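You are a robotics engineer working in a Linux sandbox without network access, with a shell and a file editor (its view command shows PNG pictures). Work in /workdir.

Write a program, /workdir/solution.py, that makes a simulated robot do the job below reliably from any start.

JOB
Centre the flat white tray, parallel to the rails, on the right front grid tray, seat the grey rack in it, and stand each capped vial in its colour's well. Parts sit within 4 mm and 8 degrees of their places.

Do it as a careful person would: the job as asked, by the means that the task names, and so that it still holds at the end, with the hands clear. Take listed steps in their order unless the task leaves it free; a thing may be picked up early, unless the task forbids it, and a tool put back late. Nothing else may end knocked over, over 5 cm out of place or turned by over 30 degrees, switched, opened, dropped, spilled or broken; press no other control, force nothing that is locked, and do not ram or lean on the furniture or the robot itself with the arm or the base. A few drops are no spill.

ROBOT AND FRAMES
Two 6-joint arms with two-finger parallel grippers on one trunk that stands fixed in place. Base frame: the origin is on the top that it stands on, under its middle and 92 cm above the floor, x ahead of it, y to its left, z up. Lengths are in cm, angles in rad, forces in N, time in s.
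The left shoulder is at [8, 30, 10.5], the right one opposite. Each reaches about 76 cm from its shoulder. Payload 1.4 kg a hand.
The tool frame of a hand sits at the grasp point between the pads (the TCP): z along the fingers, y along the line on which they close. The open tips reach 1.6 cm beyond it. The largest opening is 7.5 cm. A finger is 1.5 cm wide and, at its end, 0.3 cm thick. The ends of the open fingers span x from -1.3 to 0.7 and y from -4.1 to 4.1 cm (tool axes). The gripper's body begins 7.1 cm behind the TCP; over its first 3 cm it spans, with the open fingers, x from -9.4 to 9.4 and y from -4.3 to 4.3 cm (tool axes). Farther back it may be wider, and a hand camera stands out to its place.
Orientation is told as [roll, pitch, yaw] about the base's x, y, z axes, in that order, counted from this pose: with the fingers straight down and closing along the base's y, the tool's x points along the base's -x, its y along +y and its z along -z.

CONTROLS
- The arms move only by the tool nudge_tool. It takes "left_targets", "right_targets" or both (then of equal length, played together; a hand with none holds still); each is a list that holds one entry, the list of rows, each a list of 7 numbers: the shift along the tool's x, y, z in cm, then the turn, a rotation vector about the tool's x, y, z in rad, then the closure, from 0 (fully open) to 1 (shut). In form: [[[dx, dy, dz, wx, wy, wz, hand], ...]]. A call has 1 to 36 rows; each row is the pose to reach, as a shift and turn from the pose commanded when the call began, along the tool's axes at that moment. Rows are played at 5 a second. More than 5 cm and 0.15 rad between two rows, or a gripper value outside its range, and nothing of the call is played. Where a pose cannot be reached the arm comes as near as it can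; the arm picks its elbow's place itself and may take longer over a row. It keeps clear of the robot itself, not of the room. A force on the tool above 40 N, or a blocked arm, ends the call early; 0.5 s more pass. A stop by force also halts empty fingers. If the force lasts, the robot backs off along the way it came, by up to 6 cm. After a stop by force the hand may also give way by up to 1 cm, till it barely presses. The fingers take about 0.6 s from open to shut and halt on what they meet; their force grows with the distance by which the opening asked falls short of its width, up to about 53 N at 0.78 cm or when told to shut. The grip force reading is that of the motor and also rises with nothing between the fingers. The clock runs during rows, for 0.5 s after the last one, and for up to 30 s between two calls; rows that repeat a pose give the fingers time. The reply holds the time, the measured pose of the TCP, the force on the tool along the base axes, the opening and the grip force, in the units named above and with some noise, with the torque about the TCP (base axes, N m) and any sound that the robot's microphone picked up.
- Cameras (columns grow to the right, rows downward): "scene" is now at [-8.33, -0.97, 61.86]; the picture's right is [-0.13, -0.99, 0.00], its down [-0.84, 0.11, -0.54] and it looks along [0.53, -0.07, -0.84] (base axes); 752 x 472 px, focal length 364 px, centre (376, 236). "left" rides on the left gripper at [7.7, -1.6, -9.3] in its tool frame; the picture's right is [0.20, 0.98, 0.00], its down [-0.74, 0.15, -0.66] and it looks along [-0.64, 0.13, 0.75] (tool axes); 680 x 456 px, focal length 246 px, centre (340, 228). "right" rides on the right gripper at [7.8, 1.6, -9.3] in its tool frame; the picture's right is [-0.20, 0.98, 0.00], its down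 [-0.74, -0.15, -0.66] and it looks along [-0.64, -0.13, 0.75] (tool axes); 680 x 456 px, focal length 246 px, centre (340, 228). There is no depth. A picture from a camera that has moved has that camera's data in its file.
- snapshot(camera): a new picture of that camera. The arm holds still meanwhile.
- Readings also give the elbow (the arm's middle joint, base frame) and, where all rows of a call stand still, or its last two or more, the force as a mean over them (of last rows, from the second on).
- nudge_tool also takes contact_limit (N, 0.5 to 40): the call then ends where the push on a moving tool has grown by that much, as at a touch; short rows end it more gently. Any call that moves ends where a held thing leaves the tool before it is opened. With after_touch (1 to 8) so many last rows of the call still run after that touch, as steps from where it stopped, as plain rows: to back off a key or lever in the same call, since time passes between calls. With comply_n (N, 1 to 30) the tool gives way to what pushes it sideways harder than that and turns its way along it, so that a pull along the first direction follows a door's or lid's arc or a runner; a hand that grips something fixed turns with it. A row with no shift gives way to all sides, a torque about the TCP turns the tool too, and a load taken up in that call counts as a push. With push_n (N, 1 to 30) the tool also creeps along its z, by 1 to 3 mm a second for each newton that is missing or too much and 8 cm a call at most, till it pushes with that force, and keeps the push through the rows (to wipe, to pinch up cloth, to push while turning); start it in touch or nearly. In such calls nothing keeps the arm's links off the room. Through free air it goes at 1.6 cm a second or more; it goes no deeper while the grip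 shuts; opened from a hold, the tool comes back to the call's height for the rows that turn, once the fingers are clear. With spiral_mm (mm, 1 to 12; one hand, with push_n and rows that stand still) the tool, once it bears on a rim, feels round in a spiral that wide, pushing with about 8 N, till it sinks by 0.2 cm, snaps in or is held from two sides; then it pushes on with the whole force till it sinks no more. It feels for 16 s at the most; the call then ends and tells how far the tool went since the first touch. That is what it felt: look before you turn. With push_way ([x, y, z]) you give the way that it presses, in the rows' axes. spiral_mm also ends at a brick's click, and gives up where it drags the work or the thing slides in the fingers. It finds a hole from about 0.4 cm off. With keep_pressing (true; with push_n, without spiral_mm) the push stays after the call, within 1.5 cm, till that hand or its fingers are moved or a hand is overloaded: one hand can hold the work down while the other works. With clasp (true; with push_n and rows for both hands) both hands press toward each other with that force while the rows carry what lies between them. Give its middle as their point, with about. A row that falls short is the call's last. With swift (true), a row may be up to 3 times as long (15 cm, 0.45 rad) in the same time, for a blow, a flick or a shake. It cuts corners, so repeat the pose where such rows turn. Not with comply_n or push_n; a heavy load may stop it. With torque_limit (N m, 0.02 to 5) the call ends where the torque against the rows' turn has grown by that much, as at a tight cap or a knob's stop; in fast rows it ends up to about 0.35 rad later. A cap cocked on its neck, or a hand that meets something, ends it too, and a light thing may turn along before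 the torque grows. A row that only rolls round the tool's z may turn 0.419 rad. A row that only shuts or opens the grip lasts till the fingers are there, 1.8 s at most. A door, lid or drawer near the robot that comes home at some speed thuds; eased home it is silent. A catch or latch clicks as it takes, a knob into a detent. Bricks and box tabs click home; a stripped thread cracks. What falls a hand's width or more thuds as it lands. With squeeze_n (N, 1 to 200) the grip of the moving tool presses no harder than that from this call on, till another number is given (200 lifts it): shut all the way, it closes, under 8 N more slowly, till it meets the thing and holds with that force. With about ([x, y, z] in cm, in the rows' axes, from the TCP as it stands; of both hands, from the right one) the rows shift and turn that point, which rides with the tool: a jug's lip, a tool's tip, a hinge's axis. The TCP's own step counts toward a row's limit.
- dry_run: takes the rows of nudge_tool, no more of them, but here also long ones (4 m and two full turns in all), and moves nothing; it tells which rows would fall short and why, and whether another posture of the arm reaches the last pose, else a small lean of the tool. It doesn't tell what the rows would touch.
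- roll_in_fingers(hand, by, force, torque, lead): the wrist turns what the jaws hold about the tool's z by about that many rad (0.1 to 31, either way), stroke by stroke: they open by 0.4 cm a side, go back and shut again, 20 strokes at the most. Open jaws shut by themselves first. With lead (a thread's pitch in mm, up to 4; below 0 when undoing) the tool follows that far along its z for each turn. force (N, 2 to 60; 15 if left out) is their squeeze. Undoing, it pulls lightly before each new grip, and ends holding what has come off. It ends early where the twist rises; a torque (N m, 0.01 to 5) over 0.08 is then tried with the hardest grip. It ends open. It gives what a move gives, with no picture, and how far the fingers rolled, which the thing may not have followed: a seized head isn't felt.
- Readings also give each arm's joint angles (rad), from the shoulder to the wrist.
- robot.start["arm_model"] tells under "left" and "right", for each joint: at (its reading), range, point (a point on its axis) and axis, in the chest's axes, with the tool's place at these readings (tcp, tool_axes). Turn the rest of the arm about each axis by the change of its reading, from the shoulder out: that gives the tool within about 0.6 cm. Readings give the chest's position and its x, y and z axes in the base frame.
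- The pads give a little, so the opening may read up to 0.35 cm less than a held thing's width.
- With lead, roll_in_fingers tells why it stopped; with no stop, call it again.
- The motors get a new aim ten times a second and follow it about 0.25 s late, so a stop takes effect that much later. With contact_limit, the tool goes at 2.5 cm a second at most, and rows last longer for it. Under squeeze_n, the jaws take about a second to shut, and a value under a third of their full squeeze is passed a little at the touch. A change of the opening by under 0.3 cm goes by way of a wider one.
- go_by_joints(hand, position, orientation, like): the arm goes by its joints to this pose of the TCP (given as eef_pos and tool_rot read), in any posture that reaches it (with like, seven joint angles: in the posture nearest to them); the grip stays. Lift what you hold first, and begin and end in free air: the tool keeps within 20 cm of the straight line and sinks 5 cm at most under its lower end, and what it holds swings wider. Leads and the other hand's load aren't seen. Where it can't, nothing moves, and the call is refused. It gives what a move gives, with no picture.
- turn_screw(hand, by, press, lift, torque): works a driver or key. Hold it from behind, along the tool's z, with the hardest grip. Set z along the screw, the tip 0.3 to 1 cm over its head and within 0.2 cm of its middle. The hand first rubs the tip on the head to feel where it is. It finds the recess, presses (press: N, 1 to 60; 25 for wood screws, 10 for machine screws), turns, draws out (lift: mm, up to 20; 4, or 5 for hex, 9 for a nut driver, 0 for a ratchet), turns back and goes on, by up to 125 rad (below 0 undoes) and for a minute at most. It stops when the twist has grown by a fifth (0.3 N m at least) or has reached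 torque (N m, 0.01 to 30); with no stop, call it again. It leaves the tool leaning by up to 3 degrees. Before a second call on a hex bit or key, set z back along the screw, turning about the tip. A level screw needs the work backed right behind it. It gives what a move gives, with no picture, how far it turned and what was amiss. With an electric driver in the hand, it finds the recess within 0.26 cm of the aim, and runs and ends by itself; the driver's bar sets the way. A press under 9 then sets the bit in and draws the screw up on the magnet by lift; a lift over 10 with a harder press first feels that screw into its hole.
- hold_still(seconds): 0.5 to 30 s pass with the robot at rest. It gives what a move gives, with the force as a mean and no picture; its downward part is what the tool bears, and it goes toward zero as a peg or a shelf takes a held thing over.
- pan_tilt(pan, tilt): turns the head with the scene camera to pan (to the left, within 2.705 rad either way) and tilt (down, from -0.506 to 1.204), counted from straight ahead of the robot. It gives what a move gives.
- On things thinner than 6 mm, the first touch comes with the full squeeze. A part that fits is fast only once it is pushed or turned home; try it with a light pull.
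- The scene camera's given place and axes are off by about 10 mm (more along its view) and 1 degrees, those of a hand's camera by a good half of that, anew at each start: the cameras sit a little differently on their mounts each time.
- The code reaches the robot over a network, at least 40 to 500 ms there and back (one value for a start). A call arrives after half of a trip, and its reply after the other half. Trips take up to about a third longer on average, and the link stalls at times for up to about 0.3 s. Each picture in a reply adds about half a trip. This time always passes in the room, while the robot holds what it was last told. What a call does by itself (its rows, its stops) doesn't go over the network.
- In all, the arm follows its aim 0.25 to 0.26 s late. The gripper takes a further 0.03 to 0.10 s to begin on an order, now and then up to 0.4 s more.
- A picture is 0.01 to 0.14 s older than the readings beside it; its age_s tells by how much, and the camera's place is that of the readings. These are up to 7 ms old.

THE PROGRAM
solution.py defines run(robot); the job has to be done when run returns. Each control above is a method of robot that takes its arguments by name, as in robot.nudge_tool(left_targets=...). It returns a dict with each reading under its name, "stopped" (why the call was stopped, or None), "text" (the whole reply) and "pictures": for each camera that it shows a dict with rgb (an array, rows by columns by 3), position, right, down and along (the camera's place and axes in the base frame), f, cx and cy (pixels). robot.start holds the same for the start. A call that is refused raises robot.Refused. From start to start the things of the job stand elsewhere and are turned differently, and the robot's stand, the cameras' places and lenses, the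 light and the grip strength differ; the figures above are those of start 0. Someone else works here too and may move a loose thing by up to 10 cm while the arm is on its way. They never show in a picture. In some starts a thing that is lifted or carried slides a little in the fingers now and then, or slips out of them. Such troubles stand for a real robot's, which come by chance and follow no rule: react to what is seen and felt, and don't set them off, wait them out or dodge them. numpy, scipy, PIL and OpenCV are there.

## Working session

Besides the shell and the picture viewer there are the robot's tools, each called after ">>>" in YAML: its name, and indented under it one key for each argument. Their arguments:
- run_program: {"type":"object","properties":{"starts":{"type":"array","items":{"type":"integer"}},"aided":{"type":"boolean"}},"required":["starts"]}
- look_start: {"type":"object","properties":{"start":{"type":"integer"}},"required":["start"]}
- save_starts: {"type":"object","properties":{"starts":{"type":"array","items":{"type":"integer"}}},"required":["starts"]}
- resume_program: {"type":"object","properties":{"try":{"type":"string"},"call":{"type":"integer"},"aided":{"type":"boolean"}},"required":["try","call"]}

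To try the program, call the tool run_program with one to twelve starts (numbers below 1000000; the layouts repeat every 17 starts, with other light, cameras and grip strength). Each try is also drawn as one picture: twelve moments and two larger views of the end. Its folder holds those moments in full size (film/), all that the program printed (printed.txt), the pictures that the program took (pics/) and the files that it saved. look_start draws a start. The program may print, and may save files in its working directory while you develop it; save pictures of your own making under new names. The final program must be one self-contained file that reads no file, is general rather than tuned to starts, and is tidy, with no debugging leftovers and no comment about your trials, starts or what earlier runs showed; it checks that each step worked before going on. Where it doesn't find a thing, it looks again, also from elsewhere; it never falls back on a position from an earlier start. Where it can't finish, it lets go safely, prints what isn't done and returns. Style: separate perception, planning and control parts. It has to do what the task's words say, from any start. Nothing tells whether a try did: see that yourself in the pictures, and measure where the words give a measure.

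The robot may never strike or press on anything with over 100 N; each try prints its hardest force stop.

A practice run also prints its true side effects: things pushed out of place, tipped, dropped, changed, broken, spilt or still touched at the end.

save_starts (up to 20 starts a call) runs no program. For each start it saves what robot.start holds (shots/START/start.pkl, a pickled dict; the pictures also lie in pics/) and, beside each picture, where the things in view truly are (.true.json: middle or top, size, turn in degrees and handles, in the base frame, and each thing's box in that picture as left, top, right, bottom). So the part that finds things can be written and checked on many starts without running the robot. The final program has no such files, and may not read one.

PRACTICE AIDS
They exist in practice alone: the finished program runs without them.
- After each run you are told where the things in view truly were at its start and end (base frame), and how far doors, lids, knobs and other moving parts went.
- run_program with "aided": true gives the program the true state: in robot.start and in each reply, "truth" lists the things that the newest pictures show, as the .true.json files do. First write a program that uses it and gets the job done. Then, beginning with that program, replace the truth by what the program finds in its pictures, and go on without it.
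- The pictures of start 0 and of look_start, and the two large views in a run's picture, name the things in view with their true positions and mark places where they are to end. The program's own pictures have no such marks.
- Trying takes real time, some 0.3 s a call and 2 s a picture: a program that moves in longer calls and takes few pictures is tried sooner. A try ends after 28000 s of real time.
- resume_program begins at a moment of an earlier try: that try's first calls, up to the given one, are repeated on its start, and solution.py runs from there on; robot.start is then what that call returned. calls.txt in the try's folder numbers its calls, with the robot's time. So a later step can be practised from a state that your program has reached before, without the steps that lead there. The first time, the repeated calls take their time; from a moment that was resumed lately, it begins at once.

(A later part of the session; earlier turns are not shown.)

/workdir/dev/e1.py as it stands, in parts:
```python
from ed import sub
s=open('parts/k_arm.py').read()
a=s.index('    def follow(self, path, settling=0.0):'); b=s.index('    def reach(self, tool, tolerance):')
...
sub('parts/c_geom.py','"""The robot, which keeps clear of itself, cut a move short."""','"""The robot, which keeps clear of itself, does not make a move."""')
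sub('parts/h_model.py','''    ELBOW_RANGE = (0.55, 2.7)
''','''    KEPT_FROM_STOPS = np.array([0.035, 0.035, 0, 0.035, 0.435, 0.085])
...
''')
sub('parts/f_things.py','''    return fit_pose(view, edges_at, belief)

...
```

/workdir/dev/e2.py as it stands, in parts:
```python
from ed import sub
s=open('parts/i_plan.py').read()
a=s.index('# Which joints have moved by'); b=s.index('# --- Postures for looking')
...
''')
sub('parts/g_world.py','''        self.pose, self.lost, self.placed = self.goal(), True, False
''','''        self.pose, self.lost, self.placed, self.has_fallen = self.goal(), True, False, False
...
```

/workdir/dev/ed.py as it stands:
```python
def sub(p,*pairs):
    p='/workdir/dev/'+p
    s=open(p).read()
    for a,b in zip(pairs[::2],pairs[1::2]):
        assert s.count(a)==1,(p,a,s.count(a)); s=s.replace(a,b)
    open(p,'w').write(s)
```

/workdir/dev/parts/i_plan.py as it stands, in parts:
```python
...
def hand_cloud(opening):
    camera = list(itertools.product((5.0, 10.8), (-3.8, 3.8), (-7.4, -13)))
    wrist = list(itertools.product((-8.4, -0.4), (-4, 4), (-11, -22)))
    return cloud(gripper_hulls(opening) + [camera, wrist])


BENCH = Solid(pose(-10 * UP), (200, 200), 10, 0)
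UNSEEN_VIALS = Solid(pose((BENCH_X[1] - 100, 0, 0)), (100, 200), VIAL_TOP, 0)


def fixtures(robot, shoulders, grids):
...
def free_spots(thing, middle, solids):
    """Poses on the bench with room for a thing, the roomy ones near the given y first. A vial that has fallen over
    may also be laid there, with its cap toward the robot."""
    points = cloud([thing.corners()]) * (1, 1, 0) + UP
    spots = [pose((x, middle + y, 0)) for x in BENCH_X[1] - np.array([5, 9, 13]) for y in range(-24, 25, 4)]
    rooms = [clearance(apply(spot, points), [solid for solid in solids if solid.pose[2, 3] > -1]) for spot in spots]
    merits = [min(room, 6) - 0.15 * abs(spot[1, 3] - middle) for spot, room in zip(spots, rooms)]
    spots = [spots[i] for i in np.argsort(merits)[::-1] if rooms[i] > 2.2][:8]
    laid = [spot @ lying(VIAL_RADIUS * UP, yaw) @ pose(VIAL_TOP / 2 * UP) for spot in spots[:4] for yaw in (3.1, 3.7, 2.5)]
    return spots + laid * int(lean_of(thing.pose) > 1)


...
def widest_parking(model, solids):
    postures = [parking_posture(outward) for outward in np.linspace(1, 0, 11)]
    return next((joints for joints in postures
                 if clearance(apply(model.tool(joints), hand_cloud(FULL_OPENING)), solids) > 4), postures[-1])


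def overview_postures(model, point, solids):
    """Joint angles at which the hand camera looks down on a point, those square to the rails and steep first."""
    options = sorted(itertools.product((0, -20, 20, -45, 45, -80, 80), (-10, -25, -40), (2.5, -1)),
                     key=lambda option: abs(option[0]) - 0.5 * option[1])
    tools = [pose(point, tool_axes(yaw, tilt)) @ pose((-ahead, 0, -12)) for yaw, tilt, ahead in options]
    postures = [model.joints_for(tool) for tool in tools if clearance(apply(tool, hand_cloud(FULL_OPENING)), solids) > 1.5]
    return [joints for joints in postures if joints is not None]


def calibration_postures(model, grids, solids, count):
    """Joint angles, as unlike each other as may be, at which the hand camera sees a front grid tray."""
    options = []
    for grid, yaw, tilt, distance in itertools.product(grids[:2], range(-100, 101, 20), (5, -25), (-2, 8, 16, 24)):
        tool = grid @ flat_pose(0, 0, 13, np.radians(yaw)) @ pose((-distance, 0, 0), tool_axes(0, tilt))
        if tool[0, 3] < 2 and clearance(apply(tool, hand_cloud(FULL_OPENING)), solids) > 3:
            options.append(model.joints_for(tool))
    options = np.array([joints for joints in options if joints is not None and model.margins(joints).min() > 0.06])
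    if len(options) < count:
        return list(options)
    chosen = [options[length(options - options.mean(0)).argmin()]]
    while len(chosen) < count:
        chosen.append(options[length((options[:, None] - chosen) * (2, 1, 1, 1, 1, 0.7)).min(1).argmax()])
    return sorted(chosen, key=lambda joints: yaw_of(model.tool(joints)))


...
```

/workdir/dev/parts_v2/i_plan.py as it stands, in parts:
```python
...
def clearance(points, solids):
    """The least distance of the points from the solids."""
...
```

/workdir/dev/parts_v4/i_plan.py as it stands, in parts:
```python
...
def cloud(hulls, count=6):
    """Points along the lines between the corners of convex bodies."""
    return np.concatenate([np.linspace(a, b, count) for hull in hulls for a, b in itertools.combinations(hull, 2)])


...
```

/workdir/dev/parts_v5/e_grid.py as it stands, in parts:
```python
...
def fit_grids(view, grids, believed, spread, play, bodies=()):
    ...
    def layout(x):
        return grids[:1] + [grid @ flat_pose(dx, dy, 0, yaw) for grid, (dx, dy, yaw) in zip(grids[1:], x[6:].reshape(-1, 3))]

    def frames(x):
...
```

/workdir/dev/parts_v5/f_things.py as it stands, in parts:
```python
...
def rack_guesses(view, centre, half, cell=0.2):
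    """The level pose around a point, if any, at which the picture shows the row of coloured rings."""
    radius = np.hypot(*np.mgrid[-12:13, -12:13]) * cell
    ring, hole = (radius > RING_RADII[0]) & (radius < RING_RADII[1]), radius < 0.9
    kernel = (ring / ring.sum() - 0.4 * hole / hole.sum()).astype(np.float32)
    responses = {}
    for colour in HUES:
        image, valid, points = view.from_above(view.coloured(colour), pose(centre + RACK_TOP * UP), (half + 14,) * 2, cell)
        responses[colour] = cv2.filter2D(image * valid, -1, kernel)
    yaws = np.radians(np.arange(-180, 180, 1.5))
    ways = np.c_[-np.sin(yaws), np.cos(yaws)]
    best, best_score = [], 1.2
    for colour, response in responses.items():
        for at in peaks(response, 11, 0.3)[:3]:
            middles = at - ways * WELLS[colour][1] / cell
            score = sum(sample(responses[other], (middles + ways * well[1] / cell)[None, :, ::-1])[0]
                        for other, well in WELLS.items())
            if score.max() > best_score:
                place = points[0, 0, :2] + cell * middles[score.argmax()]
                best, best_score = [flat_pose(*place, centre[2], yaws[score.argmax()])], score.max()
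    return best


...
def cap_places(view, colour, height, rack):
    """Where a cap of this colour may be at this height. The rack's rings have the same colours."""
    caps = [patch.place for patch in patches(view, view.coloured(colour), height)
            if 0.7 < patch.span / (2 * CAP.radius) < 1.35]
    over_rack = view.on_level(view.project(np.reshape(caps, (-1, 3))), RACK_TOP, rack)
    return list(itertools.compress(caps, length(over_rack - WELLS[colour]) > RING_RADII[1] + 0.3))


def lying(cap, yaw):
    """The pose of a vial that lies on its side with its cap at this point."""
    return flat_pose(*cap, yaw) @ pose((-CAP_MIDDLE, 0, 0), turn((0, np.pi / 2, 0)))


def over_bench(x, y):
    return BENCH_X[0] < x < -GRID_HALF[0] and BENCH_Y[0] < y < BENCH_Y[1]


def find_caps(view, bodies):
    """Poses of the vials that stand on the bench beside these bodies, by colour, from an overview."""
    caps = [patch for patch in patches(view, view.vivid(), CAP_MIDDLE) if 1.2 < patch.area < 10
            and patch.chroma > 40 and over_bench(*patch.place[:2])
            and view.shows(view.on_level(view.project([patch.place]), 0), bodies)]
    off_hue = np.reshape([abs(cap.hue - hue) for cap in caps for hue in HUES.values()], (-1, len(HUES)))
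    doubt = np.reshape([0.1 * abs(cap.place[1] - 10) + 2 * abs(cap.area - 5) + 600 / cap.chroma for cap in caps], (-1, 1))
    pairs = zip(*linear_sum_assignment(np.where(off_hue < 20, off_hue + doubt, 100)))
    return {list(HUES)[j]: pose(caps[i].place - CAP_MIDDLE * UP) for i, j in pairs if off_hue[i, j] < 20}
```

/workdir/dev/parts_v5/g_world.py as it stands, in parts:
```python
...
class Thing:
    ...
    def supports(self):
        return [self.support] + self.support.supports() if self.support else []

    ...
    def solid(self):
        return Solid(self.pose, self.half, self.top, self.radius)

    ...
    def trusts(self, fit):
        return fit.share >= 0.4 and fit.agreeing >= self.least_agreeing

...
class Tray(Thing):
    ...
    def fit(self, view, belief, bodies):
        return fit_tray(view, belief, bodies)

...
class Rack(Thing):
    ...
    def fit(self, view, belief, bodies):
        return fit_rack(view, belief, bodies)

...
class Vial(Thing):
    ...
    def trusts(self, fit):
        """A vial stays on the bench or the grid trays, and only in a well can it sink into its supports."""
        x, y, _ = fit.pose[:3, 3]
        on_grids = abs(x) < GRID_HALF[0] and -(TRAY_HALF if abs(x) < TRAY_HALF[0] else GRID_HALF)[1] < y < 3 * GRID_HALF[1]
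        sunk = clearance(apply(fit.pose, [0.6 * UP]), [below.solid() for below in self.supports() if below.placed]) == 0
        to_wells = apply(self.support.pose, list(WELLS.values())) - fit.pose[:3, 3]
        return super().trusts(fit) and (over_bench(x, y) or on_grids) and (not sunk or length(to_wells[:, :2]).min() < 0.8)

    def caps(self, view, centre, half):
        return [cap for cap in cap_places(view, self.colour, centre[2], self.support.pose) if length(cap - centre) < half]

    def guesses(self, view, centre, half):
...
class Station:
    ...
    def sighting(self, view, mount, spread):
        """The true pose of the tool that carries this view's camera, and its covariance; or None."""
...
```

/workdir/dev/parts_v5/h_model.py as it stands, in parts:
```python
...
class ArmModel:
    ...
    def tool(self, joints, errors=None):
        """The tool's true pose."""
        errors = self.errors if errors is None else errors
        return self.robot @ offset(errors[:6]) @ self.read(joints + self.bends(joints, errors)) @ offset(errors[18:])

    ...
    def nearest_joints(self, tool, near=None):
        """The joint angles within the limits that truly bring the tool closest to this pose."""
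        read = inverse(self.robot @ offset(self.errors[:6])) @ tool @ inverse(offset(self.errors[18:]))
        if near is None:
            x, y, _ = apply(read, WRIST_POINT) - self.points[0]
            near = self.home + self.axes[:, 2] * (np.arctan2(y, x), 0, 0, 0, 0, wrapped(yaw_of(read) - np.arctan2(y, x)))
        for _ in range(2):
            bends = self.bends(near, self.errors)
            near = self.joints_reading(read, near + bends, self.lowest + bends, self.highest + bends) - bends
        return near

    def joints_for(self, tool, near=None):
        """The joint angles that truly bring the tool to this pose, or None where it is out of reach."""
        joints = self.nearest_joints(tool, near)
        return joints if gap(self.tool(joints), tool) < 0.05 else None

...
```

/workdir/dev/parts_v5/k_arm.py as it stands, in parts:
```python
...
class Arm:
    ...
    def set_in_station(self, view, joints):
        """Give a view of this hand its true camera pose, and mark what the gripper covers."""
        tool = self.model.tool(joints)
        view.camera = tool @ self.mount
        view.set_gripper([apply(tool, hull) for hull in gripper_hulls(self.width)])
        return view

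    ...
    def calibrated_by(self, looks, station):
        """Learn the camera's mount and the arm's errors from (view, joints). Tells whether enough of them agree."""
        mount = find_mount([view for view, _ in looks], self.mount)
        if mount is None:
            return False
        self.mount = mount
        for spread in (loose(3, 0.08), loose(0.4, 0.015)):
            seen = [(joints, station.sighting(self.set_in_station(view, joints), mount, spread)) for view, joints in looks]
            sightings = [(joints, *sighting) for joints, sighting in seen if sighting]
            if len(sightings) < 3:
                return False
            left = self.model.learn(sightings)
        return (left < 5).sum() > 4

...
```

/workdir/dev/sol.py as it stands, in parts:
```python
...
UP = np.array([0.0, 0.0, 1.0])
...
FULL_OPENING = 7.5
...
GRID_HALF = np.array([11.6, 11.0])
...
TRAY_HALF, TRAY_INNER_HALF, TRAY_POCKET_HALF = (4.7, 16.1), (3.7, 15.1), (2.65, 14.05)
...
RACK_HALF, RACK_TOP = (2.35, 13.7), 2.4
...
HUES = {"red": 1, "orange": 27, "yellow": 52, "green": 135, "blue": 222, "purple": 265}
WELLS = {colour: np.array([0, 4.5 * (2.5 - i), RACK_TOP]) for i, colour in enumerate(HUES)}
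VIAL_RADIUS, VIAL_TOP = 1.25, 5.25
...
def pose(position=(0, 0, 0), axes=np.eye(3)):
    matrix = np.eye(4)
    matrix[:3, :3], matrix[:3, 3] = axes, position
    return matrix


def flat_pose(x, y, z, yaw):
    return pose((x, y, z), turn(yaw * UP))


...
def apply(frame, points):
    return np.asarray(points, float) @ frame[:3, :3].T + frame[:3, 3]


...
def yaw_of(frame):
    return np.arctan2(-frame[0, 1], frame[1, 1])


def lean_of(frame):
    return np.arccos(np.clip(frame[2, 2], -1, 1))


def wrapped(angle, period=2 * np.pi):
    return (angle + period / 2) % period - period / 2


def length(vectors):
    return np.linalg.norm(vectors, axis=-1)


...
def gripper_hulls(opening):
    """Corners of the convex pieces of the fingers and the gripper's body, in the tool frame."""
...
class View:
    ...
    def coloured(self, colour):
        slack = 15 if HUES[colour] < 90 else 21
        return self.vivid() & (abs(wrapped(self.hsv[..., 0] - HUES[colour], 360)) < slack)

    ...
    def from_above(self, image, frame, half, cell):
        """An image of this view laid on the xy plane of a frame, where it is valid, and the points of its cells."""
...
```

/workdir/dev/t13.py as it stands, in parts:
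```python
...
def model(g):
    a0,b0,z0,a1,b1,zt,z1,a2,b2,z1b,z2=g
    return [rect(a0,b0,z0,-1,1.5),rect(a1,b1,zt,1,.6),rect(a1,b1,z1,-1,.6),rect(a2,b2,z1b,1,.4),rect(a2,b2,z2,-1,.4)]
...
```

```bash
cd /workdir/dev && python - <<'E'
from ed import sub
sub('parts/e_grid.py', '''        return grids[:1] + [grid @ flat_pose(dx, dy, 0, yaw) for grid, (dx, dy, yaw) in zip(grids[1:], x[6:].reshape(-1, 3))]
''', '''        shifts = x[6:].reshape(-1, 3)
        return grids[:1] + [grid @ flat_pose(dx, dy, 0, yaw) for grid, (dx, dy, yaw) in zip(grids[1:], shifts)]
''')
sub('parts/f_things.py', '''    responses = {}
    for colour in HUES:
        image, valid, points = view.from_above(view.coloured(colour), pose(centre + RACK_TOP * UP), (half + 14,) * 2, cell)
''', '''    level, responses = pose(centre + RACK_TOP * UP), {}
    for colour in HUES:
        image, valid, points = view.from_above(view.coloured(colour), level, (half + 14,) * 2, cell)
''',
'''    doubt = np.reshape([0.1 * abs(cap.place[1] - 10) + 2 * abs(cap.area - 5) + 600 / cap.chroma for cap in caps], (-1, 1))
    pairs = zip(*linear_sum_assignment(np.where(off_hue < 20, off_hue + doubt, 100)))
''', '''    doubt = np.array([0.1 * abs(cap.place[1] - 10) + 2 * abs(cap.area - 5) + 600 / cap.chroma for cap in caps])
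    pairs = zip(*linear_sum_assignment(np.where(off_hue < 20, off_hue + doubt[:, None], 100)))
''')
sub('parts/g_world.py', '''        x, y, _ = fit.pose[:3, 3]
        on_grids = abs(x) < GRID_HALF[0] and -(TRAY_HALF if abs(x) < TRAY_HALF[0] else GRID_HALF)[1] < y < 3 * GRID_HALF[1]
        sunk = clearance(apply(fit.pose, [0.6 * UP]), [below.solid() for below in self.supports() if below.placed]) == 0
        to_wells = apply(self.support.pose, list(WELLS.values())) - fit.pose[:3, 3]
        return super().trusts(fit) and (over_bench(x, y) or on_grids) and (not sunk or length(to_wells[:, :2]).min() < 0.8)
''', '''        x, y, _ = fit.pose[:3, 3]
        right_end = -(TRAY_HALF if abs(x) < TRAY_HALF[0] else GRID_HALF)[1]
        on_grids = abs(x) < GRID_HALF[0] and right_end < y < 3 * GRID_HALF[1]
        sunk = clearance(apply(fit.pose, [0.6 * UP]), [below.solid() for below in self.supports() if below.placed]) == 0
        in_well = length(apply(self.support.pose, list(WELLS.values()))[:, :2] - (x, y)).min() < 0.8
        return super().trusts(fit) and (over_bench(x, y) or on_grids) and (in_well or not sunk)
''', '''        return [cap for cap in cap_places(view, self.colour, centre[2], self.support.pose) if length(cap - centre) < half]
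''', '''        caps = cap_places(view, self.colour, centre[2], self.support.pose)
        return [cap for cap in caps if length(cap - centre) < half]
''')
sub('parts/h_model.py', '''            near = self.home + self.axes[:, 2] * (np.arctan2(y, x), 0, 0, 0, 0, wrapped(yaw_of(read) - np.arctan2(y, x)))
''', '''            bearing = np.arctan2(y, x)
            near = self.home + self.axes[:, 2] * (bearing, 0, 0, 0, 0, wrapped(yaw_of(read) - bearing))
''')
sub('parts/i_plan.py', '''    laid = [spot @ lying(VIAL_RADIUS * UP, yaw) @ pose(VIAL_TOP / 2 * UP) for spot in spots[:4] for yaw in (3.1, 3.7, 2.5)]
    return spots + laid * int(lean_of(thing.pose) > 1)
''', '''    if lean_of(thing.pose) > 1:
        spots += [spot @ lying(VIAL_RADIUS * UP, yaw) @ pose(VIAL_TOP / 2 * UP)
                  for spot in spots[:4] for yaw in (3.1, 3.7, 2.5)]
    return spots
''', '''    postures = [model.joints_for(tool) for tool in tools if clearance(apply(tool, hand_cloud(FULL_OPENING)), solids) > 1.5]
    return [joints for joints in postures if joints is not None]
''', '''    postures = [model.joints_for(tool) for tool in tools if open_hand_room(tool, solids) > 1.5]
    return [joints for joints in postures if joints is not None]
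''', '''    return next((joints for joints in postures
                 if clearance(apply(model.tool(joints), hand_cloud(FULL_OPENING)), solids) > 4), postures[-1])
''', '''    return next((joints for joints in postures if open_hand_room(model.tool(joints), solids) > 4), postures[-1])
''', '''clearance(apply(tool, hand_cloud(FULL_OPENING)), solids) > 3:''', '''open_hand_room(tool, solids) > 3:''',
'''    return cloud(gripper_hulls(opening) + [camera, wrist])

''', '''    return cloud(gripper_hulls(opening) + [camera, wrist])


def open_hand_room(tool, solids):
    return clearance(apply(tool, hand_cloud(FULL_OPENING)), solids)

''')
sub('parts/k_arm.py', '''            seen = [(joints, station.sighting(self.set_in_station(view, joints), mount, spread)) for view, joints in looks]
''', '''            seen = [(joints, station.sighting(self.set_in_station(view, joints), mount, spread))
                    for view, joints in looks]
''')
E
bash build.sh dev; awk 'length>120{print FILENAME": "FNR": "length": "$0}' parts/*.py; python -c "import sol"; time python t60.py 2>&1 | tail -8; time python t33.py 0 2>&1 | tail -12
```

```text
021_start40 grey rack True [0. 0.] [-28.9 -14.9]
021_start40 red vial True [ 0.   11.25] [-19.9  23.3]
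021_start40 orange vial True [0.   6.75] [-27.7   8.7]
021_start40 yellow vial True [0.   2.25] [-32.6   7.7]
021_start40 green vial True [ 0.   -2.25] [-34.3  20.4]
021_start40 blue vial True [ 0.   -6.75] [-22.1  11.7]
021_start40 purple vial True [  0.   -11.25] [-22.4  17.5]
43 true [65.43 65.55 65.8  66.86 67.44 68.63 68.71 68.76] false [72.27 70.65 70.32 66.97 65.61 62.87 62.71 27.53 24.97 24.51 24.39 24.37]
0 r 90/0 1.4 x-4 y+0 | r 94/-20 1.2 x+0 y+0 | l -135/-20 0.4 | r 0/-30 0.4 | r 105/-30 0.5 | r 45/-48 4.3 | r 0/-20 0.1 | r 0/-20 0.1 25
real	2m30.418s
user	2m19.855s
sys	0m5.918s

real	0m26.309s
user	0m25.790s
sys	0m0.146s
```

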